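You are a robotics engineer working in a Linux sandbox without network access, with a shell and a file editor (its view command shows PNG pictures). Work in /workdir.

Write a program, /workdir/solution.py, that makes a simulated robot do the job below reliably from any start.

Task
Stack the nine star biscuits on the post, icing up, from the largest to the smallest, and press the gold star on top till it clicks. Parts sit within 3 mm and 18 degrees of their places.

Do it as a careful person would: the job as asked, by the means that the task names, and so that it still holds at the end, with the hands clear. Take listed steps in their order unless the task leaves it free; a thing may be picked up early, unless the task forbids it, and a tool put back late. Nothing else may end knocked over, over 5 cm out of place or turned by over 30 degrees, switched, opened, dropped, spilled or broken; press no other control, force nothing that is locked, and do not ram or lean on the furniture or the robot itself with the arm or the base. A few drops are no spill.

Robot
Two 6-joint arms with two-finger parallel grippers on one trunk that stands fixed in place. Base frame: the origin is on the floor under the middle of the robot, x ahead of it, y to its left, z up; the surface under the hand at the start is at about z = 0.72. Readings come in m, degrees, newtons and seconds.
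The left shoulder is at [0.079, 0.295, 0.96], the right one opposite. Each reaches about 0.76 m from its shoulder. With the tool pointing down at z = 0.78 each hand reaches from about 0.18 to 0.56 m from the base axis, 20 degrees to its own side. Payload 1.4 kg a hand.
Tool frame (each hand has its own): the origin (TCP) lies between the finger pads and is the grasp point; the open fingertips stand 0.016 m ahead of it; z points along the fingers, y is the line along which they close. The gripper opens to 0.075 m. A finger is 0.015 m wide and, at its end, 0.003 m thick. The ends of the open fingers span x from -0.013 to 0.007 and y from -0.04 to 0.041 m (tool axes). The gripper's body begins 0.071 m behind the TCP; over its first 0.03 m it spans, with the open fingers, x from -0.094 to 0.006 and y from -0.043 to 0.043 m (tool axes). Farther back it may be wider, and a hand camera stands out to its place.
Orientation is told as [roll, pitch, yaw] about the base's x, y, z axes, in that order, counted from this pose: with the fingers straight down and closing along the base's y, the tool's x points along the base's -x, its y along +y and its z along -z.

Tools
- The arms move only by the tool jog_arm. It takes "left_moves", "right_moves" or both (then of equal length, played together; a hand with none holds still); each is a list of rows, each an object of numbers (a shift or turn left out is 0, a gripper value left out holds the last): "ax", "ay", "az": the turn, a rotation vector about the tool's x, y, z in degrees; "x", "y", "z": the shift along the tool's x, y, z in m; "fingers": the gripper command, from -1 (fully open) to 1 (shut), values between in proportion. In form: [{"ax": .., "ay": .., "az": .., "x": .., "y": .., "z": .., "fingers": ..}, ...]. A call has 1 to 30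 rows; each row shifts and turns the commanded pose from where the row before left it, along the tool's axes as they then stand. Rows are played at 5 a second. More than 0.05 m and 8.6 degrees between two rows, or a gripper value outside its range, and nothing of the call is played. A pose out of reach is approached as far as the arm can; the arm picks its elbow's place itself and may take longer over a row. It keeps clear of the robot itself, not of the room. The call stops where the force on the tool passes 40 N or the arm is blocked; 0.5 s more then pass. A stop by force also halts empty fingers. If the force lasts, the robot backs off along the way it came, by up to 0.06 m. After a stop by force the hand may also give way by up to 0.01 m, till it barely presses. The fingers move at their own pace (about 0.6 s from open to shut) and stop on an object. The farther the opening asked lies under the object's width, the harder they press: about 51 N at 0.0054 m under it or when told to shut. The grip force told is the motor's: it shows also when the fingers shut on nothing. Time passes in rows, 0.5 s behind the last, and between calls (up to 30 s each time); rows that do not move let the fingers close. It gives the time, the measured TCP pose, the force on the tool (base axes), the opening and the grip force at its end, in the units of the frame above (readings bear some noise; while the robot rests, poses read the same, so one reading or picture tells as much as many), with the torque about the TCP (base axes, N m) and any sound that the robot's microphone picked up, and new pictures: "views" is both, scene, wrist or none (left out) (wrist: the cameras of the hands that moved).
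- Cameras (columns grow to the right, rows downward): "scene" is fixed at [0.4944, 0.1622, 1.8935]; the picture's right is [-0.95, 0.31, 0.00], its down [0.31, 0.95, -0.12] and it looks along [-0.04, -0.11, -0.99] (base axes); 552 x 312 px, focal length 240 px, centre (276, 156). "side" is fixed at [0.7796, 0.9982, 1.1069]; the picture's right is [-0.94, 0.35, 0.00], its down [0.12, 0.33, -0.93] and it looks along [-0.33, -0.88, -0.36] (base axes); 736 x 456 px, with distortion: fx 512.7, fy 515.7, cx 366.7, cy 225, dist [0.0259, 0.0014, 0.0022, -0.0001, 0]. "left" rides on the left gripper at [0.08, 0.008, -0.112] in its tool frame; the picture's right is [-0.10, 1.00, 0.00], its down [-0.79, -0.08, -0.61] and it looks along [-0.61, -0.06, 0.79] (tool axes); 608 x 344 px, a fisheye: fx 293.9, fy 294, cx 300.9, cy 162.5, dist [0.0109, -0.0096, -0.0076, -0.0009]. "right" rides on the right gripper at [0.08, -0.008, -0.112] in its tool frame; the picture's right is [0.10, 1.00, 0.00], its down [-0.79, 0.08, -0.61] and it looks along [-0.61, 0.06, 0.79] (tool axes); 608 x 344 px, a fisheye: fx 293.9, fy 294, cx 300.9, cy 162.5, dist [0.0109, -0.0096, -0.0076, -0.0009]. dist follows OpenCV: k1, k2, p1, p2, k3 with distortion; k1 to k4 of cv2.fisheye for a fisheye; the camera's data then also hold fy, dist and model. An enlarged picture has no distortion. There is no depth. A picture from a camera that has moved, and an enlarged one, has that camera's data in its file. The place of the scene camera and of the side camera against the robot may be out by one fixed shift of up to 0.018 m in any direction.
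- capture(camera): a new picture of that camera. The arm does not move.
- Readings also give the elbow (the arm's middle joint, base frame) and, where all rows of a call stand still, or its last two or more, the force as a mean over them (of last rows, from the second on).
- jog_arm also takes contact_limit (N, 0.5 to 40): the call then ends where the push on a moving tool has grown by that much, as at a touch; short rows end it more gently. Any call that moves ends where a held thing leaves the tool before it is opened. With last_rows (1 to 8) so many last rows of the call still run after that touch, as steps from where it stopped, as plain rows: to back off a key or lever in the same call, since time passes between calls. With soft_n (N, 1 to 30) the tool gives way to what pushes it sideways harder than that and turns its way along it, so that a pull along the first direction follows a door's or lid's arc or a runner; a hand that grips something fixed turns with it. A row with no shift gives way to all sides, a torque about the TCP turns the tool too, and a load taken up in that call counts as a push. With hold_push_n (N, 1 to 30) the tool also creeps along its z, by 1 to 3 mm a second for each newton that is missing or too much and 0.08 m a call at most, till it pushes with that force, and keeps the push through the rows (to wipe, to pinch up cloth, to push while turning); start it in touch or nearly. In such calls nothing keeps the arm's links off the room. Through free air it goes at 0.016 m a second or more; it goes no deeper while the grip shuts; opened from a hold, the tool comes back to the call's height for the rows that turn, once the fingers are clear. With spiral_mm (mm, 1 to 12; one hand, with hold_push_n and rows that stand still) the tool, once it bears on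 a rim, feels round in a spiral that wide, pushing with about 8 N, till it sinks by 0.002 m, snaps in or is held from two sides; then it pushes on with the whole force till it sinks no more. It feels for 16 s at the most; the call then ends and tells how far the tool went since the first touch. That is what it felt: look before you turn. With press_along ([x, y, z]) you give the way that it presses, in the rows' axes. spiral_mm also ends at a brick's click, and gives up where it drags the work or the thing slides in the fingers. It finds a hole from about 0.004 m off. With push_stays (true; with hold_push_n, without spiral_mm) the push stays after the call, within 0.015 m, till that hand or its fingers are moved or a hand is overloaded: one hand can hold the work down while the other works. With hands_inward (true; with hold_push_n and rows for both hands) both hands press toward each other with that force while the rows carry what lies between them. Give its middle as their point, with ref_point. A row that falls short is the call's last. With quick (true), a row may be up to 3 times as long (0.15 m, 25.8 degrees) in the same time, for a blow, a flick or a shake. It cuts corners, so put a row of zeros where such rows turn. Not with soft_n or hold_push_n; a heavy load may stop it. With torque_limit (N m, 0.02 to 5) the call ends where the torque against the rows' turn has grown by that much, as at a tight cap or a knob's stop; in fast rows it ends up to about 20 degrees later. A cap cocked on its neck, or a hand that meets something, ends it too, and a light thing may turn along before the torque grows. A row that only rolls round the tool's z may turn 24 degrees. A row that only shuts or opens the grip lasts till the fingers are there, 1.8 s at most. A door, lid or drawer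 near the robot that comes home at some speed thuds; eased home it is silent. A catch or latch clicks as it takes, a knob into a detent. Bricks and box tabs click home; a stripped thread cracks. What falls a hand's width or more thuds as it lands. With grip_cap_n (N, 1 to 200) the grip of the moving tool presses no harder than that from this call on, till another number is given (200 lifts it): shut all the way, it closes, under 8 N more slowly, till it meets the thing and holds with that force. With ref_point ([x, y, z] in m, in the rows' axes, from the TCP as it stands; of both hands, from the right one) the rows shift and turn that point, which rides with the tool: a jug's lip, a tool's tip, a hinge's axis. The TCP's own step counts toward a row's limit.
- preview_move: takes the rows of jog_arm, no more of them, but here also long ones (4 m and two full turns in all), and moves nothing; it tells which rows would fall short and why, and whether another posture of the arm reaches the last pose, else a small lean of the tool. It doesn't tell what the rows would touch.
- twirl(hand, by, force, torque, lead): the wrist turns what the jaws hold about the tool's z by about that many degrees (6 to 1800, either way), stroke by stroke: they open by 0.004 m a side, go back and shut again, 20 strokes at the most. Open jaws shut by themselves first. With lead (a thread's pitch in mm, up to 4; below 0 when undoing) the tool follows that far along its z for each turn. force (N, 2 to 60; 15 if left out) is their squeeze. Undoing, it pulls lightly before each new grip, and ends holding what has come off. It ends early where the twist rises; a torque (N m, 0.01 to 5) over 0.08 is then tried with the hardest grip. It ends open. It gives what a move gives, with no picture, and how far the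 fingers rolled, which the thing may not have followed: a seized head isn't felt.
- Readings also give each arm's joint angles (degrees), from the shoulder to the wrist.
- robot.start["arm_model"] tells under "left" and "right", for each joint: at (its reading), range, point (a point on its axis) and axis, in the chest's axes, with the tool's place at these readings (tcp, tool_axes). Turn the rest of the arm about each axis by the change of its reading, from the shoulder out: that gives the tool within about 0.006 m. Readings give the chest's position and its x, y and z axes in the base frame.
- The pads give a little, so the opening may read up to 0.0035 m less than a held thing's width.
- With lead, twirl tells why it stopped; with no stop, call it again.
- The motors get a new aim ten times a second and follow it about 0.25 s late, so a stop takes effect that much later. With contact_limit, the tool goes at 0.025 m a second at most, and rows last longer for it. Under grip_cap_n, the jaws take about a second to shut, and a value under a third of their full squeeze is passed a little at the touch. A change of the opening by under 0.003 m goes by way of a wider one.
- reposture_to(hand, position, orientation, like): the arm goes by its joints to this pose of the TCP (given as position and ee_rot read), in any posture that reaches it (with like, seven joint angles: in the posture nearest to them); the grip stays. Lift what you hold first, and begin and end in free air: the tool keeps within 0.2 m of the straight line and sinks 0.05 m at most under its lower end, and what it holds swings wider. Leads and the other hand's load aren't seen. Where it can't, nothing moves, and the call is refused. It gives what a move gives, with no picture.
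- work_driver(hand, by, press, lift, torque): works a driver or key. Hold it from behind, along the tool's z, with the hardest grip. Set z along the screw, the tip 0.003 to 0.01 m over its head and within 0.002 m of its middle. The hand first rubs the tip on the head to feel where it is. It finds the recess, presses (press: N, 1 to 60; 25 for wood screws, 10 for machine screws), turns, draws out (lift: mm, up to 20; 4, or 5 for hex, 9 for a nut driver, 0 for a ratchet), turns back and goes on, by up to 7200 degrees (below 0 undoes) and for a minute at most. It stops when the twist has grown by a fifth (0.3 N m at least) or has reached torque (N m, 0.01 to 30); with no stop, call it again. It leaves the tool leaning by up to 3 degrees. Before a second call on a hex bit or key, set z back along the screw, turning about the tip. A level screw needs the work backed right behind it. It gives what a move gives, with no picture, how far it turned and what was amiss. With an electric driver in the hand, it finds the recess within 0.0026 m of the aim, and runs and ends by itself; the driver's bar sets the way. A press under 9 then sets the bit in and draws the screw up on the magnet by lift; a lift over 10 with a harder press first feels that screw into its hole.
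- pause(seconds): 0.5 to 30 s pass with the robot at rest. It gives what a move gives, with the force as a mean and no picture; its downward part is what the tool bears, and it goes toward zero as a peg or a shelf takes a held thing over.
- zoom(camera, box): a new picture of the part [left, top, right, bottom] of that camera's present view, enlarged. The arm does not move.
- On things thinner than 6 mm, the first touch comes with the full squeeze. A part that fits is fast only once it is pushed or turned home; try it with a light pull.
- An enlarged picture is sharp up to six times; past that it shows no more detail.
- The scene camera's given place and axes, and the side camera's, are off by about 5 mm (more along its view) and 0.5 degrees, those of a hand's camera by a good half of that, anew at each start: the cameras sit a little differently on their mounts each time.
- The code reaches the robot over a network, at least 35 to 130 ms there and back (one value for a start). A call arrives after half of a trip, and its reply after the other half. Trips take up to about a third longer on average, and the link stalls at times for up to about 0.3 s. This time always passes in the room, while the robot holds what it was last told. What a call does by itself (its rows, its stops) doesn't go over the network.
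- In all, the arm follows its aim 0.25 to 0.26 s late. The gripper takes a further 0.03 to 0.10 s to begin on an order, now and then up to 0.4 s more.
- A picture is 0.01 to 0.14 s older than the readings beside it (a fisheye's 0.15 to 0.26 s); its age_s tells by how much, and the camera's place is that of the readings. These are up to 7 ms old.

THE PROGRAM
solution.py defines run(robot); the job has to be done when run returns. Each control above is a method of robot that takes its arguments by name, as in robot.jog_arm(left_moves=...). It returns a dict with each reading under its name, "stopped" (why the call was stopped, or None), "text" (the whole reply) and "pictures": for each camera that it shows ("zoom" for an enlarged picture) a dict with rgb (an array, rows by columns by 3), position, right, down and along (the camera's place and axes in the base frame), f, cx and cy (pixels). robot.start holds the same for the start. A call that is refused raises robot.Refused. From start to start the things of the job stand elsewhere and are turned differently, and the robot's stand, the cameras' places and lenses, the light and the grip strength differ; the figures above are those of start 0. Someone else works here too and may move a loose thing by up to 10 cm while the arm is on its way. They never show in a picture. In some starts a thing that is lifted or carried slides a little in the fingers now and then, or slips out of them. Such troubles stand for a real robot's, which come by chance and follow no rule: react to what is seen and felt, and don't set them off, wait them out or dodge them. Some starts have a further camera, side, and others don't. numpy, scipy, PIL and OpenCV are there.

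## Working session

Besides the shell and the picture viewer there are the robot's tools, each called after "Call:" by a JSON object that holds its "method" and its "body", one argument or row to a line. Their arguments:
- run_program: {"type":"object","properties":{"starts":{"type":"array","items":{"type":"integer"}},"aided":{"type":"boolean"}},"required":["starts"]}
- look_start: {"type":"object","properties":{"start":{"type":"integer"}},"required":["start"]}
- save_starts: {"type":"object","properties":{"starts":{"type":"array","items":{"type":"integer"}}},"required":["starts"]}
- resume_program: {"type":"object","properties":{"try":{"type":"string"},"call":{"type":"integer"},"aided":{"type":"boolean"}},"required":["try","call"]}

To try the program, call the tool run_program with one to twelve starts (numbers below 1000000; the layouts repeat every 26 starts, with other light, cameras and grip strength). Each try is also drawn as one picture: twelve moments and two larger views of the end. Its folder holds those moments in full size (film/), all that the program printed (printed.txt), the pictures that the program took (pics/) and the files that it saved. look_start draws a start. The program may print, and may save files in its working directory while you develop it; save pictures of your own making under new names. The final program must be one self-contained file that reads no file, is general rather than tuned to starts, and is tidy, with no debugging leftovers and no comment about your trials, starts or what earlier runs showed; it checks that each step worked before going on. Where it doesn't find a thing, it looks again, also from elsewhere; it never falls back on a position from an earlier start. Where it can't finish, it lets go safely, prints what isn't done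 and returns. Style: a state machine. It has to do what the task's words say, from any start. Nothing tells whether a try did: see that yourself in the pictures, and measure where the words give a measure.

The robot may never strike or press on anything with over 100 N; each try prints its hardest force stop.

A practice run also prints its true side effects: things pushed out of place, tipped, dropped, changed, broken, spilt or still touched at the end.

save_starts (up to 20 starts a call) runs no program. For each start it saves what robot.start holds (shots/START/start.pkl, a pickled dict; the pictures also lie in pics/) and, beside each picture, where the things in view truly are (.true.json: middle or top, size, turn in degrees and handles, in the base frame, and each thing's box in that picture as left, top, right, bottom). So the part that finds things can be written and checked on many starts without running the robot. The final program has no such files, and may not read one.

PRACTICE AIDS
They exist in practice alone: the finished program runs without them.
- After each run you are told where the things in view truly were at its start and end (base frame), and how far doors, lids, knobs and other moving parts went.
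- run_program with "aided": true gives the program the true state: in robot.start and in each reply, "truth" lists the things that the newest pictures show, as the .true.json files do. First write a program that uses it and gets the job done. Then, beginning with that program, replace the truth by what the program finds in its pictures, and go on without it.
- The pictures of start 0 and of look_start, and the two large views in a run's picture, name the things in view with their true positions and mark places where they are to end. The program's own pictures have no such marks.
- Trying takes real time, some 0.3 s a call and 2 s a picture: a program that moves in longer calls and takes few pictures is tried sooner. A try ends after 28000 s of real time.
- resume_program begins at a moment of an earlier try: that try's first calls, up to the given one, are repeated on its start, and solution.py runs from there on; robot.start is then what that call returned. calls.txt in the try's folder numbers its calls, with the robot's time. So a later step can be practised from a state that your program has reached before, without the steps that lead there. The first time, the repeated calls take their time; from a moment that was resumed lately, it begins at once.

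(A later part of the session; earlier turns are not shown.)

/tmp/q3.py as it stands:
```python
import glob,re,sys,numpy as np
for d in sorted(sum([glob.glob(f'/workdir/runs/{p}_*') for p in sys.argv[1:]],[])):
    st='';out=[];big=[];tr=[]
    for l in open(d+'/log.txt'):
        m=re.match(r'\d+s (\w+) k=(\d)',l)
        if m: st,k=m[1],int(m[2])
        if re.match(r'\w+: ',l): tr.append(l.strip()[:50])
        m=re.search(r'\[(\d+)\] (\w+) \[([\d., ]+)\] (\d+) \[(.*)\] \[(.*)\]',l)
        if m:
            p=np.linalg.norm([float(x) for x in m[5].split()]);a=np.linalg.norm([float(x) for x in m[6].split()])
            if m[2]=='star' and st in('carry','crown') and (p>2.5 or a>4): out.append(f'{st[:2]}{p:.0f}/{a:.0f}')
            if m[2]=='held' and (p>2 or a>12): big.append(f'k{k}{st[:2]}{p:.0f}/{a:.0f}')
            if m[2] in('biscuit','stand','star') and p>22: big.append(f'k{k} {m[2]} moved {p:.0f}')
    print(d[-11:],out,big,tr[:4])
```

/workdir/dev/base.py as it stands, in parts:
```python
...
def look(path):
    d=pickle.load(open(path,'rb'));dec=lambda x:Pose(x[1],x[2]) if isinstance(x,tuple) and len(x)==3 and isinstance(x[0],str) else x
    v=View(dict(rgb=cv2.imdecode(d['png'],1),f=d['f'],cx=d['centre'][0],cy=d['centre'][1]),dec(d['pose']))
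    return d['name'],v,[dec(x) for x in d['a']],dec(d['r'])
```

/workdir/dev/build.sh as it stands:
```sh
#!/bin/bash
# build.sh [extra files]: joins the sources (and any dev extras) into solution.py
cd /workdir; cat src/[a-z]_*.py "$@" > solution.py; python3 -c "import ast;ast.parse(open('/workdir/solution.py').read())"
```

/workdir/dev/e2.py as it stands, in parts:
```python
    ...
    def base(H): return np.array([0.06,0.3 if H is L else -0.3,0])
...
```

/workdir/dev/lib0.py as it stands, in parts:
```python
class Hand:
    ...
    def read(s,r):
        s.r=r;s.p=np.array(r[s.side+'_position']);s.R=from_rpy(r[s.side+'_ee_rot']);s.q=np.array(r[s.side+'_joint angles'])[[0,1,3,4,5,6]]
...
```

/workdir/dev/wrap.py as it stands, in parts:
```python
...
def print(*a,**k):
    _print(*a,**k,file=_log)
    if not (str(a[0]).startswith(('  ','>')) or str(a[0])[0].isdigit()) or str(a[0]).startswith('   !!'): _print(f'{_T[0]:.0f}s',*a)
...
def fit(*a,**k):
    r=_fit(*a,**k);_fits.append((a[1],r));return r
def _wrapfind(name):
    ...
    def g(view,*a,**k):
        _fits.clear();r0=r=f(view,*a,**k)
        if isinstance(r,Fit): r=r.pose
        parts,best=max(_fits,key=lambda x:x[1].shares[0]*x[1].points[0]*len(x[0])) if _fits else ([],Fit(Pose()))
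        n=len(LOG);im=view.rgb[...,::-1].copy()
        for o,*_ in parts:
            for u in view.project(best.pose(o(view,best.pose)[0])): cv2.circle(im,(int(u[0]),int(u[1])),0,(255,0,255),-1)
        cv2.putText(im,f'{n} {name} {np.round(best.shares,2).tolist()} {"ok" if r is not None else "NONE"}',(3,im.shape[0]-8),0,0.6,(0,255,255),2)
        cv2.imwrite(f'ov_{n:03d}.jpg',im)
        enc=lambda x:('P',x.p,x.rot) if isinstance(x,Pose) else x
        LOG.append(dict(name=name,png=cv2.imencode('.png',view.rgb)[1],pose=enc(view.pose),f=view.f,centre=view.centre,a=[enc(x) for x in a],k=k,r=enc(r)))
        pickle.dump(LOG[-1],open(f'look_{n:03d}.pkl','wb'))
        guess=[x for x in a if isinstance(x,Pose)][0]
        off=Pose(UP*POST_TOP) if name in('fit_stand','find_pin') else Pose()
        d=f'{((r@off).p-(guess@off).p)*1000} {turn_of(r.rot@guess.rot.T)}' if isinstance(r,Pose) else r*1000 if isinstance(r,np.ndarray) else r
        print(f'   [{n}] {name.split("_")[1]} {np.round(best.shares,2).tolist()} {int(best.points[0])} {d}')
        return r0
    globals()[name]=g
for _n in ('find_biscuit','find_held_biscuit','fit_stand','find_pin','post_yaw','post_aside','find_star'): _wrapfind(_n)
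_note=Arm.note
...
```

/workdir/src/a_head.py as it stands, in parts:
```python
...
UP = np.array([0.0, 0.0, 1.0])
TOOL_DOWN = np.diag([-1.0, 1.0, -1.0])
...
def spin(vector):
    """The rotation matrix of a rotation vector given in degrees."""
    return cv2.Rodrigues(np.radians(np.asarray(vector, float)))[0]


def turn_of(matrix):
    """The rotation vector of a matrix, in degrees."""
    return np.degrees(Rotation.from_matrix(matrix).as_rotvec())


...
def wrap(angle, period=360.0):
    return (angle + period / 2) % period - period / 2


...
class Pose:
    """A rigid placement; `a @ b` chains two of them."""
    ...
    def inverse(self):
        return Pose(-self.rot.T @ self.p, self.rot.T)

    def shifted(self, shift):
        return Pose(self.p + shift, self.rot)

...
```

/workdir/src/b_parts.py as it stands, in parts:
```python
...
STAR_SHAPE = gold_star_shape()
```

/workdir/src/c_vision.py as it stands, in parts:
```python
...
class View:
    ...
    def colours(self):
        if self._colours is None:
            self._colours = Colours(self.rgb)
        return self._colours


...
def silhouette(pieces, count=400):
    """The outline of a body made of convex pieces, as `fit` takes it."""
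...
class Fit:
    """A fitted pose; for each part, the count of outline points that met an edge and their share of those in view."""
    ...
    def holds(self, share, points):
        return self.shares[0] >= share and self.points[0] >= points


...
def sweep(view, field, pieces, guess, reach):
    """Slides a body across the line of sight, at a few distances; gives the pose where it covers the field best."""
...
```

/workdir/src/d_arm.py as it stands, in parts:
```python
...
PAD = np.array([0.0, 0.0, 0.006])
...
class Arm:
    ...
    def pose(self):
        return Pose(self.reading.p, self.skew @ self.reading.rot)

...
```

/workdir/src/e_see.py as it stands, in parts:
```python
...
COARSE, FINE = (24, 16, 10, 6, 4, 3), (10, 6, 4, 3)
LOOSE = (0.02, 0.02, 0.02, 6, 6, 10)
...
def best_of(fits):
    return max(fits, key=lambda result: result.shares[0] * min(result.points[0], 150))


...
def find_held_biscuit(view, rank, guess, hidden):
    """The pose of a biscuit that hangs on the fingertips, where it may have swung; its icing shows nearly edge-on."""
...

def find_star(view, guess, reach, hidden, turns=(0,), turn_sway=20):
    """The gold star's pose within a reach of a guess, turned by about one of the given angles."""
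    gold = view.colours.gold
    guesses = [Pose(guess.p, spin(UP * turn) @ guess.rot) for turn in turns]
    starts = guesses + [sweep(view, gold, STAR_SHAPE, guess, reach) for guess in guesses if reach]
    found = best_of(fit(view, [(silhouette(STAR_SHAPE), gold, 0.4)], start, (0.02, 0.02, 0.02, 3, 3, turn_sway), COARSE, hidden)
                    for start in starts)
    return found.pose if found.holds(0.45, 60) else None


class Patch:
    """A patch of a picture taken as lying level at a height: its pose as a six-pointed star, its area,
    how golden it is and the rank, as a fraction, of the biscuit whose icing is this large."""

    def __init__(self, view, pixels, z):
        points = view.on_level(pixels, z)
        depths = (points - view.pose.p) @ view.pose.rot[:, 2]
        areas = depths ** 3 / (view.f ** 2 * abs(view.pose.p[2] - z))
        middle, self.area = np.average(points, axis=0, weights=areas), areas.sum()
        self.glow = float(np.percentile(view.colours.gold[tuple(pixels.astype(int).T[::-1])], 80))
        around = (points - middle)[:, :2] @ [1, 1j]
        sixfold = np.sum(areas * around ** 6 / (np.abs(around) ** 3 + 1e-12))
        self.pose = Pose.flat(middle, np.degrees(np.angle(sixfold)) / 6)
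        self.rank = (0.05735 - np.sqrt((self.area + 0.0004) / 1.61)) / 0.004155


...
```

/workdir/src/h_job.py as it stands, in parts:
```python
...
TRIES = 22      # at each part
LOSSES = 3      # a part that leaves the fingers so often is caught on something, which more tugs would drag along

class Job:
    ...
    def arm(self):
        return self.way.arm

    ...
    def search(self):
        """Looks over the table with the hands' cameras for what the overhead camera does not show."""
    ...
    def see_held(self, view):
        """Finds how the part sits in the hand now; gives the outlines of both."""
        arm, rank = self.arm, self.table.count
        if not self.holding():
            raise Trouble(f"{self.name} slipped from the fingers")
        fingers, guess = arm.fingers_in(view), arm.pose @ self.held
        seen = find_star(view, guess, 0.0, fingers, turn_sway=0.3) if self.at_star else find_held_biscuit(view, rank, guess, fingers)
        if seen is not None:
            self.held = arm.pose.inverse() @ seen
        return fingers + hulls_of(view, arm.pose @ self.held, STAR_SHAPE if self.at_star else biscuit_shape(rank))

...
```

```bash
cd /workdir; cat > /tmp/t2.py <<'E'
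exec(open('/workdir/dev/base.py').read())
M,st=pickle.load(open('/workdir/runs/039_start83/moves.pkl','rb'))
mount=Pose(st['left_position'],Rotation.from_euler("xyz", st["left_ee_rot"], degrees=True).as_matrix() @ TOOL_DOWN)
import glob,json
j=json.load(open('/workdir/runs/039_start83/pics/000_left.json'))
cam=Pose(j['position'],np.column_stack([j[a] for a in('right','down','along')]))
mount=mount.inverse()@cam
for n in (90,92,94,96,98):
    name,v,a,r=look(f'/workdir/runs/039_start83/look_{n:03d}.pkl')
    guess,reach,hid=a[:3]
    hand=v.pose@mount.inverse()
    for turn in (0,-10,10,-20,20,-30,30):
        pad=hand(PAD)
        s=Pose(pad,spin(turn*hand.rot[:,2]))@guess.shifted(-pad)
        gold=v.colours.gold
        f=fit(v,[(silhouette(STAR_SHAPE),gold,0.4)],s,(0.02,0.02,0.02,3,3,0.3),COARSE,hid)
        print(n,turn,np.round(f.shares[0],2),f.points[0],hand.rot.T@(f.pose.p-guess.p)*1000,hand.rot.T@turn_of(f.pose.rot@guess.rot.T))
E
python3 /tmp/t2.py
```

```text
90 0 0.13 17.0 [-0.5  5.2 -4.8] [-1.1 -0.1  2.1]
90 -10 0.08 9.0 [-3.3 -1.   3.5] [  0.5   0.1 -11. ]
90 10 0.7 89.0 [-5.9  9.8  5.1] [-5.6 -0.5 20.3]
90 -20 0.1 11.0 [-2.3  1.9  1.6] [  0.    0.2 -20.1]
90 20 0.9 87.0 [-4.7 10.3  1.8] [-3.2  1.1 26.1]
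90 -30 0.11 13.0 [-9.8 -0.5 10.9] [  0.1   0.  -30.2]
90 30 0.82 80.0 [-4.6 10.3  1.5] [ 1.1  1.8 28.8]
92 0 0.06 12.0 [-3.8  3.   8.3] [ 0.   0.1 -0. ]
92 -10 0.0 0 [ 0.5 -4.5 -6.3] [-0.2 -0.7 -9.4]
92 10 0.35 55.0 [-4.9  9.6  4.2] [-4.7 -0.8 19. ]
92 -20 0.05 9.0 [-3.6 -5.   1. ] [  0.6  -0.2 -21.2]
92 20 0.89 124.0 [-4.2 10.2  1.1] [-3.1  0.8 26.1]
92 -30 0.04 7.0 [-5.1 -7.5  1.8] [ -0.2  -0.5 -29.3]
92 30 0.79 108.0 [-4.2 10.2  1.1] [ 1.4  1.9 28.4]
94 0 0.06 13.0 [-5.1  3.9 10.9] [-0.6 -0.   1.2]
94 -10 0.0 0 [-1.7 -4.7 -0.7] [-0.  -0.3 -9.9]
94 10 0.39 67.0 [-5.4  9.7  4.7] [-5.3 -1.  19.8]
94 -20 0.04 7.0 [-4.1 -5.   2.2] [  0.5   0.1 -21. ]
94 20 0.89 127.0 [-4.1 10.1  1.1] [-3.   1.  25.7]
94 -30 0.0 0 [-3.8 -7.4 -1.3] [ -0.1  -0.5 -29.4]
94 30 0.78 110.0 [-4.2 10.1  1.4] [ 1.6  2.1 28. ]
96 0 0.08 16.0 [-5.7  3.9 12.5] [-0.8 -0.3  1.6]
96 -10 0.0 0 [-1.6 -3.8 -0.5] [-0.1 -0.2 -9.8]
96 10 0.44 75.0 [-5.3  9.4  4.5] [-5.1 -0.9 19.5]
96 -20 0.05 8.0 [-3.4 -5.1  0.6] [  0.5  -0.3 -20.8]
96 20 0.85 119.0 [-4.   9.9  1.2] [-2.5  1.4 25.1]
96 -30 0.0 0 [-2.9 -7.8 -3.3] [ -0.3  -1.1 -28.9]
96 30 0.79 108.0 [-3.7  9.8  0.6] [ 2.1  2.4 27.3]
98 0 0.93 99.0 [-3.5  7.1  2. ] [-6.6 -1.1 12.4]
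98 -10 0.09 11.0 [-1.9  1.9 -1.2] [  0.1  -0.2 -10.1]
98 10 1.0 119.0 [-2.8  7.5  1. ] [-3.7  0.3 16.8]
98 -20 0.09 10.0 [-3.8 -0.   6.1] [  0.1   0.4 -20.4]
98 20 0.87 85.0 [-2.8  7.5  1. ] [ 0.7  1.5 19.2]
98 -30 0.11 14.0 [-8.6 -2.3 10.4] [  0.2   0.5 -30.6]
98 30 0.84 83.0 [-2.6  7.5  0.5] [ 5.   1.9 21.8]
```

```bash
cd /workdir; cp -r src /tmp/src_052; python3 - <<'E'
p='src/e_see.py';s=open(p).read()
old=s[s.index('def find_star(view'):s.index('class Patch:')]
new='''def fit_star(view, start, turn_sway, hidden):
    return fit(view, [(silhouette(STAR_SHAPE), view.colours.gold, 0.4)], start, (*LOOSE[:3], 3, 3, turn_sway), COARSE, hidden)


def find_star(view, guess, reach, hidden, turns=(0,)):
    """The gold star's pose within a reach of a guess, turned by about one of the given angles."""
    guesses = [Pose(guess.p, spin(UP * turn) @ guess.rot) for turn in turns]
    starts = guesses + [sweep(view, view.colours.gold, STAR_SHAPE, guess, reach) for guess in guesses]
    found = best_of(fit_star(view, start, 20, hidden) for start in starts)
    return found.pose if found.holds(0.45, 60) else None


def find_held_star(view, hand, guess, hidden):
    """The pose of the gold star between a hand's pads, where it may sit askew."""
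    found, pad = Fit(guess), hand(PAD)
    for askew in (0, -12, 12, -24, 24):
        if not found.holds(0.75, 60):
            start = Pose(pad, spin(askew * hand.rot[:, 2])) @ guess.shifted(-pad)
            found = best_of([found, fit_star(view, start, 0.3, hidden)])
    return found.pose if found.holds(0.45, 60) else None


'''
open(p,'w').write(s.replace(old,new))
p='src/h_job.py';s=open(p).read()
old="seen = find_star(view, guess, 0.0, fingers, turn_sway=0.3) if self.at_star else find_held_biscuit(view, rank, guess, fingers)"
new="seen = find_held_star(view, arm.pose, guess, fingers) if self.at_star else find_held_biscuit(view, rank, guess, fingers)"
assert old in s
open(p,'w').write(s.replace(old,new))
p='dev/wrap.py';s=open(p).read()
s=s.replace("'post_aside','find_star')","'post_aside','find_star','find_held_star')").replace("guess=[x for x in a if isinstance(x,Pose)][0]","guess=[x for x in a if isinstance(x,Pose)][-1]").replace('{name.split("_")[1]}','{"star" if "star" in name else name.split("_")[1]}')
open(p,'w').write(s)
E
cat > /tmp/t3.py <<'E'
exec(open('/workdir/dev/base.py').read())
import re
tot=0
for d in sorted(glob.glob('/workdir/runs/0[2-5]*_start*')):
    try: L=open(d+'/log.txt').read().splitlines();M,st0=pickle.load(open(d+'/moves.pkl','rb'))
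    except: continue
    st=''
    for l in L:
        m=re.match(r'\d+s (\w+) k=(\d) (\w+)',l)
        if m: st,side=m[1],m[3]
        m=re.search(r'\[(\d+)\] star \[([\d.]+)\] (\d+) (.*)',l)
        if m and st in('carry','crown'):
            tot+=1
            if float(m[2])<0.76:
                j=json.load(open(f'{d}/pics/000_{side}.json'))
                mount=Pose(st0[side+'_position'],Rotation.from_euler("xyz", st0[side+"_ee_rot"], degrees=True).as_matrix() @ TOOL_DOWN).inverse()@Pose(j['position'],np.column_stack([j[a] for a in('right','down','along')]))
                name,v,a,r=look(f'{d}/look_{int(m[1]):03d}.pkl');hand=v.pose@mount.inverse()
                n=find_held_star(v,hand,a[0],a[2]);ref=r or a[0]
                print(d[-11:],m[1],m[2],n and (n.p-ref.p)*1000,n and turn_of(n.rot@ref.rot.T))
print(tot)
E
python3 /tmp/t3.py
```

```text
025_start40 96 0.71 [ 0.2  0.1 -0.2] [-0.3  0.3 20.6]
025_start40 121 0.75 [0. 0. 0.] [0. 0. 0.]
025_start40 136 0.75 [0. 0. 0.] [0. 0. 0.]
025_start40 141 0.68 [0. 0. 0.] [0. 0. 0.]
025_start40 146 0.63 [0. 0. 0.] [0. 0. 0.]
025_start40 151 0.66 [0. 0. 0.] [0. 0. 0.]
025_start40 156 0.62 [0. 0. 0.] [0. 0. 0.]
026_start57 92 0.72 [-0.2  0.2 -0. ] [0.6 0.7 4.3]
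026_start57 94 0.7 [-0.1  0.1 -0. ] [0.3 0.4 4.3]
026_start57 97 0.71 [ 0.1 -0.1 -0. ] [-0.4 -0.3  4.3]
026_start57 100 0.72 [-0.  0. -0.] [-0.3 -0.1  4.3]
026_start57 103 0.72 [-0.   0.  -0.1] [1.1 1.3 4.4]
026_start57 106 0.73 [-0.1  0.1 -0.1] [1.1 1.3 4.4]
026_start66 98 0.66 [ 0.2  0.  -0.1] [-0.5  0.2 20.6]
039_start83 90 0.13 [8.2 7.3 3.2] [ 22.3 -10.5 -11.5]
039_start83 92 0.06 [5.2 9.2 3.3] [ 24.3  -4.7 -11.1]
039_start83 94 0.06 [5.1 9.1 3.1] [ 23.9  -4.2 -11.4]
039_start83 96 0.08 [5.  8.9 3. ] [ 23.2  -3.5 -11.4]
052_start36 95 0.74 [0.  0.3 0.4] [  0.7  -2.6 -10. ]
273
```

```bash
cd /workdir; sed -i 's/^LOSSES = 3 /LOSSES = 2 /' src/h_job.py; grep -n "^LOSSES" src/h_job.py; dev/build.sh dev/wrap.py
```

```text
6:LOSSES = 2      # a part that leaves the fingers so often is caught on something, which more tugs would drag along
```

Call:
{"method": "run_program", "body": {
  "starts": [95,96,97,98,99,100,101,102,103,104,105,106]
}}

```text
start 95: the program ran to its end; ended at 374 s after 275 calls; force stops 0; side effects: none; picture: runs/054_start95/film.png
truly, at the start (base frame, m): iced star biscuit middle [0.581, -0.072, 0.73], turned -72.0 degrees; iced star biscuit middle [0.53, 0.48, 0.73], turned -29.0 degrees; iced star biscuit middle [0.57, 0.225, 0.73], turned -161.0 degrees; iced star biscuit middle [0.589, -0.225, 0.73], turned -44.0 degrees; iced star biscuit middle [0.486, -0.315, 0.73], turned -39.0 degrees; iced star biscuit middle [0.517, 0.348, 0.73], turned -65.0 degrees; iced star biscuit middle [0.626, 0.391, 0.73], turned -62.0 degrees; iced star biscuit middle [0.355, 0.017, 0.726], turned 148.0 degrees; iced star biscuit middle [0.325, 0.138, 0.726], turned 114.0 degrees; gold star finial middle [0.524,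 -0.448, 0.743], turned -178.0 degrees; biscuit tree stand middle [0.47, 0.08, 0.79], turned -90.0 degrees; baking sheet middle [0.571, 0.362, 0.724], turned -89.0 degrees; baking sheet middle [0.542, -0.186, 0.724], turned -92.0 degrees
truly, at the end (base frame, m): iced star biscuit middle [0.47, 0.08, 0.742], turned -89.0 degrees; iced star biscuit middle [0.47, 0.08, 0.754], turned -89.0 degrees; iced star biscuit middle [0.47, 0.08, 0.766], turned 151.0 degrees; iced star biscuit middle [0.47, 0.08, 0.778], turned -30.0 degrees; iced star biscuit middle [0.47, 0.08, 0.79], turned -30.0 degrees; iced star biscuit middle [0.47, 0.08, 0.802], turned -90.0 degrees; iced star biscuit middle [0.47, 0.08, 0.814], turned -90.0 degrees; iced star biscuit middle [0.47, 0.08, 0.826], turned 150.0 degrees; iced star biscuit middle [0.47, 0.08, 0.838], turned 150.0 degrees; gold star finial middle [0.47, 0.08, 0.871], turned -136.0 degrees
56s    !! thud None
85s    !! thud None
360s    !! snap None
366s The nine biscuits are stacked and the gold star has clicked.
374s end 373.6 275

start 96: the program ran to its end; ended at 415 s after 274 calls; force stops 0; side effects: none; picture: runs/054_start96/film.png
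truly, at the start (base frame, m): iced star biscuit middle [0.665, -0.163, 0.73], turned -78.0 degrees; iced star biscuit middle [0.499, 0.43, 0.73], turned -30.0 degrees; iced star biscuit middle [0.57, 0.201, 0.73], turned 92.0 degrees; iced star biscuit middle [0.583, -0.34, 0.73], turned 91.0 degrees; iced star biscuit middle [0.54, -0.498, 0.726], turned 67.0 degrees; iced star biscuit middle [0.261, 0.263, 0.726], turned 37.0 degrees; iced star biscuit middle [0.593, 0.34, 0.73], turned -63.0 degrees; iced star biscuit middle [0.584, -0.017, 0.726], turned -57.0 degrees; iced star biscuit middle [0.48, 0.214, 0.73], turned 75.0 degrees; gold star finial middle [0.308, -0.124, 0.743], turned 170.0 degrees; biscuit tree stand middle [0.47, 0.03, 0.79], turned -90.0 degrees; baking sheet middle [0.539, 0.311, 0.724], turned -89.0 degrees; baking sheet middle [0.614, -0.272, 0.724], turned -98.0 degrees; peppermint stick middle [0.39, 0.905, 0.754], turned 0.0 degrees; wooden rest middle [0.39, 0.905, 0.747], turned 0.0 degrees
truly, at the end (base frame, m): iced star biscuit middle [0.47, 0.03, 0.742], turned -92.0 degrees; iced star biscuit middle [0.47, 0.03, 0.754], turned -88.0 degrees; iced star biscuit middle [0.47, 0.03, 0.766], turned 85.0 degrees; iced star biscuit middle [0.47, 0.03, 0.778], turned 148.0 degrees; iced star biscuit middle [0.47, 0.03, 0.79], turned 150.0 degrees; iced star biscuit middle [0.47, 0.03, 0.802], turned -30.0 degrees; iced star biscuit middle [0.47, 0.03, 0.814], turned -89.0 degrees; iced star biscuit middle [0.47, 0.03, 0.826], turned -90.0 degrees; iced star biscuit middle [0.47, 0.03, 0.838], turned 30.0 degrees; gold star finial middle [0.47, 0.03, 0.871], turned -34.0 degrees
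108s    !! thud None
402s    !! snap None
408s The nine biscuits are stacked and the gold star has clicked.
415s end 414.6 274

start 97: the program ran to its end; ended at 461 s after 319 calls; force stops 0; side effects: none; picture: runs/054_start97/film.png
truly, at the start (base frame, m): iced star biscuit middle [0.59, -0.097, 0.73], turned -79.0 degrees; iced star biscuit middle [0.481, 0.474, 0.73], turned -31.0 degrees; iced star biscuit middle [0.563, 0.257, 0.73], turned -71.0 degrees; iced star biscuit middle [0.58, -0.25, 0.73], turned -51.0 degrees; iced star biscuit middle [0.468, -0.327, 0.73], turned -46.0 degrees; iced star biscuit middle [0.237, 0.291, 0.726], turned -44.0 degrees; iced star biscuit middle [0.782, 0.309, 0.726], turned -120.0 degrees; iced star biscuit middle [0.481, -0.211, 0.73], turned 164.0 degrees; iced star biscuit middle [0.477, 0.366, 0.73], turned -178.0 degrees; gold star finial middle [0.282, -0.218, 0.743], turned -54.0 degrees; biscuit tree stand middle [0.47, 0.08, 0.79], turned -90.0 degrees; baking sheet middle [0.52, 0.355, 0.724], turned -90.0 degrees; baking sheet middle [0.538, -0.206, 0.724], turned -98.0 degrees; cake pillar middle [0.445, -0.845, 0.794], turned -90.0 degrees
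truly, at the end (base frame, m): iced star biscuit middle [0.47, 0.08, 0.742], turned -82.0 degrees; iced star biscuit middle [0.47, 0.08, 0.754], turned -97.0 degrees; iced star biscuit middle [0.47, 0.08, 0.766], turned -83.0 degrees; iced star biscuit middle [0.47, 0.08, 0.778], turned -37.0 degrees; iced star biscuit middle [0.47, 0.08, 0.79], turned -34.0 degrees; iced star biscuit middle [0.47, 0.08, 0.802], turned -148.0 degrees; iced star biscuit middle [0.47, 0.08, 0.814], turned -148.0 degrees; iced star biscuit middle [0.47, 0.08, 0.826], turned -154.0 degrees; iced star biscuit middle [0.47, 0.08, 0.838], turned 150.0 degrees; gold star finial middle [0.47, 0.08, 0.871], turned -29.0 degrees
62s    !! thud None
449s    !! snap None
455s The nine biscuits are stacked and the gold star has clicked.
461s end 460.7 319

start 98: the program ran to its end; ended at 390 s after 274 calls; force stops 0; side effects: none; picture: runs/054_start98/film.png
truly, at the start (base frame, m): iced star biscuit middle [0.47, -0.073, 0.73], turned -71.0 degrees; iced star biscuit middle [0.534, 0.481, 0.73], turned -35.0 degrees; iced star biscuit middle [0.6, 0.258, 0.73], turned -75.0 degrees; iced star biscuit middle [0.479, -0.225, 0.73], turned -44.0 degrees; iced star biscuit middle [0.378, -0.317, 0.73], turned -39.0 degrees; iced star biscuit middle [0.509, 0.352, 0.73], turned -71.0 degrees; iced star biscuit middle [0.621, 0.383, 0.73], turned -68.0 degrees; iced star biscuit middle [0.417, -0.484, 0.726], turned 110.0 degrees; iced star biscuit middle [0.345, 0.19, 0.726], turned -47.0 degrees; gold star finial middle [0.625, -0.379, 0.743], turned 21.0 degrees; baking sheet middle [0.432, -0.188, 0.724], turned -91.0 degrees; cake pillar middle [0.445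, -0.845, 0.794], turned -90.0 degrees; baking sheet middle [0.564, 0.359, 0.724], turned -94.0 degrees; cake pillar middle [0.445, -0.895, 0.794], turned -90.0 degrees
truly, at the end (base frame, m): iced star biscuit middle [0.47, 0.08, 0.742], turned -84.0 degrees; iced star biscuit middle [0.47, 0.08, 0.754], turned -83.0 degrees; iced star biscuit middle [0.47, 0.08, 0.766], turned -85.0 degrees; iced star biscuit middle [0.47, 0.08, 0.778], turned -23.0 degrees; iced star biscuit middle [0.47, 0.08, 0.79], turned -28.0 degrees; iced star biscuit middle [0.47, 0.08, 0.802], turned -91.0 degrees; iced star biscuit middle [0.47, 0.08, 0.814], turned -90.0 degrees; iced star biscuit middle [0.47, 0.08, 0.826], turned 150.0 degrees; iced star biscuit middle [0.47, 0.08, 0.838], turned -90.0 degrees; gold star finial middle [0.47, 0.08, 0.871], turned 42.0 degrees
52s    !! thud None
91s    !! thud None
376s    !! snap None
383s The nine biscuits are stacked and the gold star has clicked.
390s end 390.3 274

start 99: the program ran to its end; ended at 394 s after 280 calls; force stops 0; side effects: none; picture: runs/054_start99/film.png
truly, at the start (base frame, m): iced star biscuit middle [0.471, -0.188, 0.73], turned -50.0 degrees; iced star biscuit middle [0.519, 0.418, 0.73], turned -149.0 degrees; iced star biscuit middle [0.629, 0.198, 0.73], turned -66.0 degrees; iced star biscuit middle [0.535, -0.326, 0.73], turned -22.0 degrees; iced star biscuit middle [0.474, -0.448, 0.73], turned -18.0 degrees; iced star biscuit middle [0.524, 0.276, 0.73], turned -62.0 degrees; iced star biscuit middle [0.306, 0.025, 0.726], turned 179.0 degrees; iced star biscuit middle [0.353, -0.196, 0.73], turned -174.0 degrees; iced star biscuit middle [0.649, 0.003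, 0.726], turned 175.0 degrees; gold star finial middle [0.449, -0.33, 0.747], turned -17.0 degrees; biscuit tree stand middle [0.52, -0.02, 0.79], turned -90.0 degrees; baking sheet middle [0.578, 0.292, 0.724], turned -85.0 degrees; baking sheet middle [0.477, -0.308, 0.724], turned -70.0 degrees
truly, at the end (base frame, m): iced star biscuit middle [0.52, -0.02, 0.742], turned -28.0 degrees; iced star biscuit middle [0.52, -0.02, 0.754], turned 150.0 degrees; iced star biscuit middle [0.52, -0.02, 0.766], turned -90.0 degrees; iced star biscuit middle [0.52, -0.02, 0.778], turned 30.0 degrees; iced star biscuit middle [0.52, -0.02, 0.79], turned 28.0 degrees; iced star biscuit middle [0.52, -0.02, 0.802], turned -87.0 degrees; iced star biscuit middle [0.52, -0.02, 0.814], turned -149.0 degrees; iced star biscuit middle [0.52, -0.02, 0.826], turned -150.0 degrees; iced star biscuit middle [0.52, -0.02, 0.838], turned 150.0 degrees; gold star finial middle [0.52, -0.02, 0.871], turned 31.0 degrees
382s    !! snap None
388s The nine biscuits are stacked and the gold star has clicked.
394s end 394.4 280

start 100: the program ran to its end; ended at 421 s after 279 calls; force stops 0; side effects: none; picture: runs/054_start100/film.png
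truly, at the start (base frame, m): iced star biscuit middle [0.641, 0.034, 0.726], turned 141.0 degrees; iced star biscuit middle [0.439, 0.513, 0.73], turned -24.0 degrees; iced star biscuit middle [0.545, 0.306, 0.73], turned -65.0 degrees; iced star biscuit middle [0.588, -0.184, 0.73], turned 84.0 degrees; iced star biscuit middle [0.494, -0.362, 0.73], turned -37.0 degrees; iced star biscuit middle [0.438, 0.381, 0.73], turned -60.0 degrees; iced star biscuit middle [0.543, 0.433, 0.73], turned -57.0 degrees; iced star biscuit middle [0.356, -0.069, 0.726], turned 1.0 degrees; iced star biscuit middle [0.671, 0.2, 0.726], turned -22.0 degrees; gold star finial middle [0.317, -0.236, 0.743], turned -132.0 degrees; baking sheet middle [0.491, 0.399, 0.724], turned -84.0 degrees; baking sheet middle [0.544, -0.231, 0.724], turned -89.0 degrees; peppermint stick middle [0.39, 0.955, 0.754], turned 0.0 degrees; wooden rest middle [0.39, 0.955, 0.747], turned 0.0 degrees
truly, at the end (base frame, m): iced star biscuit middle [0.47, 0.08, 0.742], turned 159.0 degrees; iced star biscuit middle [0.47, 0.08, 0.754], turned -97.0 degrees; iced star biscuit middle [0.47, 0.08, 0.766], turned -85.0 degrees; iced star biscuit middle [0.47, 0.08, 0.778], turned 98.0 degrees; iced star biscuit middle [0.47, 0.08, 0.79], turned 32.0 degrees; iced star biscuit middle [0.47, 0.08, 0.802], turned -90.0 degrees; iced star biscuit middle [0.47, 0.08, 0.814], turned -90.0 degrees; iced star biscuit middle [0.47, 0.08, 0.826], turned 33.0 degrees; iced star biscuit middle [0.47, 0.08, 0.838], turned -34.0 degrees; gold star finial middle [0.47, 0.08, 0.871], turned -138.0 degrees
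57s    !! thud None
407s    !! snap None
414s The nine biscuits are stacked and the gold star has clicked.
421s end 421.2 279

start 101: the program ran to its end; ended at 394 s after 287 calls; force stops 0; side effects: none; picture: runs/054_start101/film.png
truly, at the start (base frame, m): iced star biscuit middle [0.467, -0.084, 0.73], turned 153.0 degrees; iced star biscuit middle [0.434, 0.526, 0.73], turned -27.0 degrees; iced star biscuit middle [0.529, 0.314, 0.73], turned -68.0 degrees; iced star biscuit middle [0.568, -0.232, 0.73], turned -43.0 degrees; iced star biscuit middle [0.468, -0.325, 0.73], turned -38.0 degrees; iced star biscuit middle [0.623, 0.135, 0.726], turned 130.0 degrees; iced star biscuit middle [0.534, 0.44, 0.73], turned -60.0 degrees; iced star biscuit middle [0.288, -0.191, 0.726], turned 64.0 degrees; iced star biscuit middle [0.668, 0.245, 0.726], turned -90.0 degrees; gold star finial middle [0.681, -0.275, 0.743], turned 128.0 degrees; biscuit tree stand middle [0.47, 0.08, 0.79], turned -90.0 degrees; baking sheet middle [0.48, 0.409, 0.724], turned -87.0 degrees; baking sheet middle [0.52, -0.195, 0.724], turned -90.0 degrees
truly, at the end (base frame, m): iced star biscuit middle [0.47, 0.08, 0.742], turned 145.0 degrees; iced star biscuit middle [0.47, 0.08, 0.754], turned -82.0 degrees; iced star biscuit middle [0.47, 0.08, 0.766], turned -98.0 degrees; iced star biscuit middle [0.47, 0.08, 0.778], turned -23.0 degrees; iced star biscuit middle [0.47, 0.08, 0.79], turned -38.0 degrees; iced star biscuit middle [0.47, 0.08, 0.802], turned 156.0 degrees; iced star biscuit middle [0.47, 0.08, 0.814], turned -98.0 degrees; iced star biscuit middle [0.47, 0.08, 0.826], turned 156.0 degrees; iced star biscuit middle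 [0.47, 0.08, 0.838], turned -98.0 degrees; gold star finial middle [0.47, 0.08, 0.871], turned -137.0 degrees
380s    !! snap None
387s The nine biscuits are stacked and the gold star has clicked.
394s end 393.8 287

start 102: the program ran to its end; ended at 412 s after 272 calls; force stops 0; side effects: none; picture: runs/054_start102/film.png
truly, at the start (base frame, m): iced star biscuit middle [0.497, -0.088, 0.73], turned 89.0 degrees; iced star biscuit middle [0.481, 0.474, 0.73], turned -31.0 degrees; iced star biscuit middle [0.563, 0.257, 0.73], turned -71.0 degrees; iced star biscuit middle [0.416, -0.29, 0.73], turned 174.0 degrees; iced star biscuit middle [0.295, -0.333, 0.726], turned -42.0 degrees; iced star biscuit middle [0.346, 0.245, 0.726], turned 75.0 degrees; iced star biscuit middle [0.596, 0.379, 0.73], turned -90.0 degrees; iced star biscuit middle [0.383, -0.193, 0.73], turned -67.0 degrees; iced star biscuit middle [0.596, 0.106, 0.726], turned -43.0 degrees; gold star finial middle [0.605, -0.438, 0.743], turned -39.0 degrees; biscuit tree stand middle [0.47, 0.08, 0.79], turned -90.0 degrees; baking sheet middle [0.446, -0.214, 0.724], turned -89.0 degrees; baking sheet middle [0.52, 0.355, 0.724], turned -90.0 degrees
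truly, at the end (base frame, m): iced star biscuit middle [0.47, 0.08, 0.742], turned 95.0 degrees; iced star biscuit middle [0.47, 0.08, 0.754], turned -81.0 degrees; iced star biscuit middle [0.47, 0.08, 0.766], turned -98.0 degrees; iced star biscuit middle [0.47, 0.08, 0.778], turned -148.0 degrees; iced star biscuit middle [0.47, 0.08, 0.79], turned -91.0 degrees; iced star biscuit middle [0.47, 0.08, 0.802], turned 33.0 degrees; iced star biscuit middle [0.47, 0.08, 0.814], turned -147.0 degrees; iced star biscuit middle [0.47, 0.08, 0.826], turned -33.0 degrees; iced star biscuit middle [0.47, 0.08, 0.838], turned -30.0 degrees; gold star finial middle [0.47, 0.08, 0.871], turned 44.0 degrees
398s    !! snap None
404s The nine biscuits are stacked and the gold star has clicked.
412s end 412.2 272

start 103: the program ran to its end; ended at 372 s after 275 calls; force stops 0; side effects: none; picture: runs/054_start103/film.png
truly, at the start (base frame, m): iced star biscuit middle [0.689, 0.036, 0.726], turned -57.0 degrees; iced star biscuit middle [0.517, 0.472, 0.73], turned -25.0 degrees; iced star biscuit middle [0.62, 0.264, 0.73], turned -65.0 degrees; iced star biscuit middle [0.474, -0.182, 0.73], turned -158.0 degrees; iced star biscuit middle [0.534, -0.32, 0.73], turned 45.0 degrees; iced star biscuit middle [0.33, 0.181, 0.726], turned 114.0 degrees; iced star biscuit middle [0.619, 0.391, 0.73], turned -58.0 degrees; iced star biscuit middle [0.324, -0.193, 0.726], turned -100.0 degrees; iced star biscuit middle [0.514, 0.206, 0.73], turned -78.0 degrees; gold star finial middle [0.548, -0.46, 0.743], turned -36.0 degrees; biscuit tree stand middle [0.47, 0.08, 0.79], turned -90.0 degrees; baking sheet middle [0.567, 0.358, 0.724],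 turned -84.0 degrees; baking sheet middle [0.531, -0.203, 0.724], turned -92.0 degrees
truly, at the end (base frame, m): iced star biscuit middle [0.47, 0.08, 0.742], turned -89.0 degrees; iced star biscuit middle [0.47, 0.08, 0.754], turned -90.0 degrees; iced star biscuit middle [0.47, 0.08, 0.766], turned -90.0 degrees; iced star biscuit middle [0.47, 0.08, 0.778], turned -147.0 degrees; iced star biscuit middle [0.47, 0.08, 0.79], turned 93.0 degrees; iced star biscuit middle [0.47, 0.08, 0.802], turned 88.0 degrees; iced star biscuit middle [0.47, 0.08, 0.814], turned -90.0 degrees; iced star biscuit middle [0.47, 0.08, 0.826], turned -90.0 degrees; iced star biscuit middle [0.47, 0.08, 0.838], turned -90.0 degrees; gold star finial middle [0.47, 0.08, 0.871], turned 44.0 degrees
358s    !! snap None
364s The nine biscuits are stacked and the gold star has clicked.
372s end 371.6 275

start 104: the program ran to its end; ended at 504 s after 346 calls; force stops 0; side effects: none; picture: runs/054_start104/film.png
truly, at the start (base frame, m): iced star biscuit middle [0.564, -0.09, 0.73], turned -65.0 degrees; iced star biscuit middle [0.552, 0.522, 0.73], turned 134.0 degrees; iced star biscuit middle [0.641, 0.096, 0.726], turned -124.0 degrees; iced star biscuit middle [0.517, -0.297, 0.73], turned 68.0 degrees; iced star biscuit middle [0.376, -0.348, 0.726], turned 50.0 degrees; iced star biscuit middle [0.432, 0.364, 0.73], turned 14.0 degrees; iced star biscuit middle [0.525, 0.307, 0.73], turned 69.0 degrees; iced star biscuit middle [0.359, -0.002, 0.726], turned 46.0 degrees; iced star biscuit middle [0.436, 0.26, 0.73], turned 63.0 degrees; gold star finial middle [0.645, -0.346, 0.747], turned -88.0 degrees; baking sheet middle [0.474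, 0.409, 0.724], turned -104.0 degrees; cake pillar middle [0.445, -0.845, 0.794], turned -90.0 degrees; baking sheet middle [0.539, -0.208, 0.724], turned -85.0 degrees; cake pillar middle [0.445, -0.895, 0.794], turned -90.0 degrees
truly, at the end (base frame, m): iced star biscuit middle [0.47, 0.08, 0.742], turned -35.0 degrees; iced star biscuit middle [0.47, 0.08, 0.754], turned 97.0 degrees; iced star biscuit middle [0.47, 0.08, 0.766], turned -92.0 degrees; iced star biscuit middle [0.47, 0.08, 0.778], turned 155.0 degrees; iced star biscuit middle [0.47, 0.08, 0.79], turned 90.0 degrees; iced star biscuit middle [0.47, 0.08, 0.802], turned -29.0 degrees; iced star biscuit middle [0.47, 0.08, 0.814], turned 32.0 degrees; iced star biscuit middle [0.47, 0.08, 0.826], turned 92.0 degrees; iced star biscuit middle [0.47, 0.08, 0.838], turned 30.0 degrees; gold star finial middle [0.47, 0.08, 0.871], turned 46.0 degrees
95s    !! thud None
150s pick: biscuit 4 is not where it was seen
411s pick_star: the fingers did not take the gold star flat
490s    !! snap None
497s The nine biscuits are stacked and the gold star has clicked.
504s end 504.1 346

start 105: the program ran to its end; ended at 409 s after 292 calls; force stops 0; side effects: none; picture: runs/054_start105/film.png
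truly, at the start (base frame, m): iced star biscuit middle [0.557, -0.151, 0.73], turned -72.0 degrees; iced star biscuit middle [0.325, 0.44, 0.73], turned -9.0 degrees; iced star biscuit middle [0.482, 0.269, 0.73], turned -49.0 degrees; iced star biscuit middle [0.561, -0.319, 0.73], turned 8.0 degrees; iced star biscuit middle [0.239, -0.338, 0.726], turned 147.0 degrees; iced star biscuit middle [0.359, 0.312, 0.73], turned -45.0 degrees; iced star biscuit middle [0.446, 0.391, 0.73], turned -42.0 degrees; iced star biscuit middle [0.456, -0.241, 0.73], turned -69.0 degrees; iced star biscuit middle [0.567, -0.015, 0.726], turned 95.0 degrees; gold star finial middle [0.723, -0.191, 0.743], turned -172.0 degrees; baking sheet middle [0.406, 0.344, 0.724], turned -68.0 degrees; biscuit tree stand middle [0.47, 0.03, 0.79], turned -90.0 degrees; baking sheet middle [0.518, -0.265, 0.724], turned -91.0 degrees
truly, at the end (base frame, m): iced star biscuit middle [0.47, 0.03, 0.742], turned -29.0 degrees; iced star biscuit middle [0.47, 0.03, 0.754], turned -92.0 degrees; iced star biscuit middle [0.47, 0.03, 0.766], turned -89.0 degrees; iced star biscuit middle [0.47, 0.03, 0.778], turned 32.0 degrees; iced star biscuit middle [0.47, 0.03, 0.79], turned -93.0 degrees; iced star biscuit middle [0.47, 0.03, 0.802], turned -87.0 degrees; iced star biscuit middle [0.47, 0.03, 0.814], turned -94.0 degrees; iced star biscuit middle [0.47, 0.03, 0.826], turned -33.0 degrees; iced star biscuit middle [0.47, 0.03, 0.838], turned 92.0 degrees; gold star finial middle [0.47, 0.03, 0.871], turned -143.0 degrees; baking sheet middle [0.406, 0.344, 0.724], turned -68.0 degrees
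105s    !! thud None
396s    !! snap None
402s The nine biscuits are stacked and the gold star has clicked.
409s end 409.0 292

start 106: the program ran to its end; ended at 635 s after 470 calls; force stops 0; side effects: none; picture: runs/054_start106/film.png
truly, at the start (base frame, m): iced star biscuit middle [0.673, -0.073, 0.726], turned -47.0 degrees; iced star biscuit middle [0.545, 0.36, 0.73], turned -32.0 degrees; iced star biscuit middle [0.548, 0.108, 0.73], turned 163.0 degrees; iced star biscuit middle [0.767, -0.49, 0.726], turned -10.0 degrees; iced star biscuit middle [0.289, -0.311, 0.726], turned -123.0 degrees; iced star biscuit middle [0.319, 0.024, 0.726], turned -96.0 degrees; iced star biscuit middle [0.591, 0.225, 0.73], turned 102.0 degrees; iced star biscuit middle [0.518, -0.222, 0.73], turned -109.0 degrees; iced star biscuit middle [0.399, 0.158, 0.726], turned 34.0 degrees; gold star finial middle [0.535, -0.448, 0.747], turned -31.0 degrees; baking sheet middle [0.594, -0.357, 0.724], turned -83.0 degrees
truly, at the end (base frame, m): iced star biscuit middle [0.52, -0.07, 0.742], turned -36.0 degrees; iced star biscuit middle [0.52, -0.07, 0.754], turned -98.0 degrees; iced star biscuit middle [0.52, -0.07, 0.766], turned 157.0 degrees; iced star biscuit middle [0.52, -0.07, 0.778], turned -35.0 degrees; iced star biscuit middle [0.52, -0.07, 0.79], turned -38.0 degrees; iced star biscuit middle [0.52, -0.07, 0.802], turned -150.0 degrees; iced star biscuit middle [0.52, -0.07, 0.814], turned 91.0 degrees; iced star biscuit middle [0.52, -0.07, 0.826], turned -90.0 degrees; iced star biscuit middle [0.52, -0.07, 0.838], turned 30.0 degrees; gold star finial middle [0.52, -0.07, 0.871], turned 25.0 degrees
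94s    !! thud None
293s carry: biscuit 4 slipped from the fingers
622s    !! snap None
629s The nine biscuits are stacked and the gold star has clicked.
635s end 635.0 470
```

```bash
cd /workdir; python3 /tmp/q3.py 054 | cut -c1-220; sed -n 1,50p runs/054_start101/log.txt | cut -c1-150
```

```text
54_start100 [] [] []
54_start101 [] [] []
54_start102 [] [] []
54_start103 [] ['k3 biscuit moved 24', 'k7 biscuit moved 26'] []
54_start104 ['ca9/21'] [] ['pick: biscuit 4 is not where it was seen', 'pick_star: the fingers did not take the gold star ']
54_start105 ['ca11/5'] ['k1 stand moved 28', 'k5 stand moved 23', 'k8ca2/1'] []
54_start106 [] ['k0 stand moved 30', 'k0 biscuit moved 23', 'k1 stand moved 22', 'k2 biscuit moved 35', 'k3 biscuit moved 24', 'k3 stand moved 25', 'k3 biscuit moved 23', 'k3 stand moved 27', 'k5 biscuit moved 35', 'k6 s
054_start95 [] [] []
054_start96 ['ca4/0'] ['k1 biscuit moved 53', 'k4 biscuit moved 22', 'k7ca2/0', 'k9 star moved 29'] []
054_start97 ['ca3/1'] ['k1 biscuit moved 22', 'k8 biscuit moved 23'] []
054_start98 [] ['k0 stand moved 33', 'k0 biscuit moved 28', 'k2ca2/1', 'k3 biscuit moved 30', 'k4 stand moved 29', 'k5 stand moved 26', 'k7 stand moved 25'] []
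054_start99 [] ['k0 stand moved 29', 'k1 stand moved 27', 'k3 stand moved 30', 'k5 stand moved 28', 'k8 stand moved 28'] []
0s prepare k=0 left az=0 lean=0.0 r0 s0 open=75.0 calls=0
   calibrate left True [ 2.3  0.7 -1.9]
   calibrate right True [1.5 1.4 1.1]
17s survey k=0 left az=0 lean=0.0 r0 s0 open=75.0 calls=8
   stand [475.   75.6 720. ] ranks [-0.07, 0.96, 1.95, 2.86, 3.93, 4.96, 5.88, 6.84, 7.68] bare [(510, 0.86, [0.69, -0.28])]
17s inspect k=0 left az=0 lean=0.0 r0 s0 open=75.0 calls=19
   [0] stand [0.81, 0.88] 164 [-2.8  7.  -9.3] [1.  3.4 0. ]
   [1] yaw [0.94] 488 -26.021352006537306
23s approach k=0 left az=-26 lean=42 r0 s0 open=75.0 calls=22
   [2] biscuit [0.98] 353 [1.1 7.7 2.8] [-0.5 -1.4  1.2]
27s pick k=0 left az=-25 lean=42 r0 s0 open=75.0 calls=24
   [3] biscuit [0.98] 337 [1.3 0.9 0.2] [-0.1 -0.1  0. ]
   settle 1 0.6 [ 0.2 -0.5  0.2] 0.1
40s carry k=0 left az=-25 lean=42 r0 s0 open=6.5 calls=32
   [4] held [0.91] 197 [-0.5 -0.1 -0.1] [0.4 0.6 0.1]
   [5] stand [0.8, 0.97] 184 [-5.1  5.6 -2.3] [-0.3  0.6  0. ]
45s thread k=0 left az=-26 lean=42 r0 s0 open=6.6 calls=34
   [6] held [0.91] 199 [-0.2  0.1  0. ] [ 0.1 -0.  -0.1]
   [7] pin [0.98] 181 [-2.1 -2.7  1.9] [-0.1 -0.2 -3.4]
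   settle 3 1.5 [ 0.5 -0.2  1.4] 0.5
   [8] held [0.92] 201 [-0.1  0.1 -0. ] [ 0.1 -0.1 -0.2]
   [9] aside [0.86] 174 [-1.  -1.7  0. ]
   settle 2 1.1 [-0.2  0.6 -0.9] 0.1
   [10] held [0.92] 203 [-0.  0. -0.] [ 0.1 -0.  -0.1]
   [11] aside [0.87] 193 [-0.2 -0.3  0. ]
   settle 0 0.8 [-0.8  0.2  0.2] 0.2
59s check k=0 left az=-26 lean=42 r0 s0 open=2.0 calls=47
   [12] stand [0.85, 0.89] 307 [ 4.1  1.9 -3.1] [ 0.1  0.  -8.3]
61s approach k=1 left az=33 lean=42 r0 s0 open=2.0 calls=49
   [13] biscuit [0.98] 351 [ 1.1 -0.1  3.7] [-2.  -0.9  1.1]
66s pick k=1 left az=34 lean=42 r0 s0 open=2.0 calls=51
   [14] biscuit [0.97] 344 [ 0.1 -0.3 -0. ] [-0.1 -0.  -0. ]
   settle 2 0.9 [-0.4 -0.3  0.8] 0.4
75s carry k=1 left az=34 lean=42 r0 s0 open=7.2 calls=60
   [15] held [0.94] 212 [-0.2 -0.2 -1.3] [ 0.2  0.2 -0.3]
   [16] stand [0.84, 0.86] 303 [-1.1 -0.  -5.5] [ 1.8  1.1 -0. ]
81s thread k=1 left az=-34 lean=42 r0 s0 open=7.2 calls=62
   [17] held [0.9] 205 [-0.   0.  -0.1] [ 0.   0.  -0.2]
   [18] pin [1.0] 166 [-0.8 -1.6  0.8] [0.3 0.  5.5]
   settle 2 1.2 [ 0.4 -0.1  1.1] 0.4
   [19] held [0.94] 213 [-0.   0.  -0.1] [ 0.1 -0.1 -0.2]
   [20] aside [0.82] 217 [ 0.4  0.5 -0. ]
   settle 0 0.7 [-0.3 -0.3  0.6] 0.2
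90s check k=1 left az=-34 lean=42 r0 s0 open=2.0 calls=70
   [21] stand [0.83, 0.88] 299 [ 1.3  3.2 -0.3] [ 0.1  0.1 13.5]
93s approach k=2 left az=-7 lean=42 r0 s0 open=2.0 calls=72
   [22] biscuit [0.98] 353 [-0.5  2.   3.3] [-1.1 -0.3  0.9]
96s pick k=2 left az=-6 lean=42 r0 s0 open=2.0 calls=74
   [23] biscuit [0.97] 338 [ 0.1 -2.1  0.2] [ 0.  -0.1 -0.2]
   settle 2 0.9 [0.2 0.5 0.7] 0.4
```

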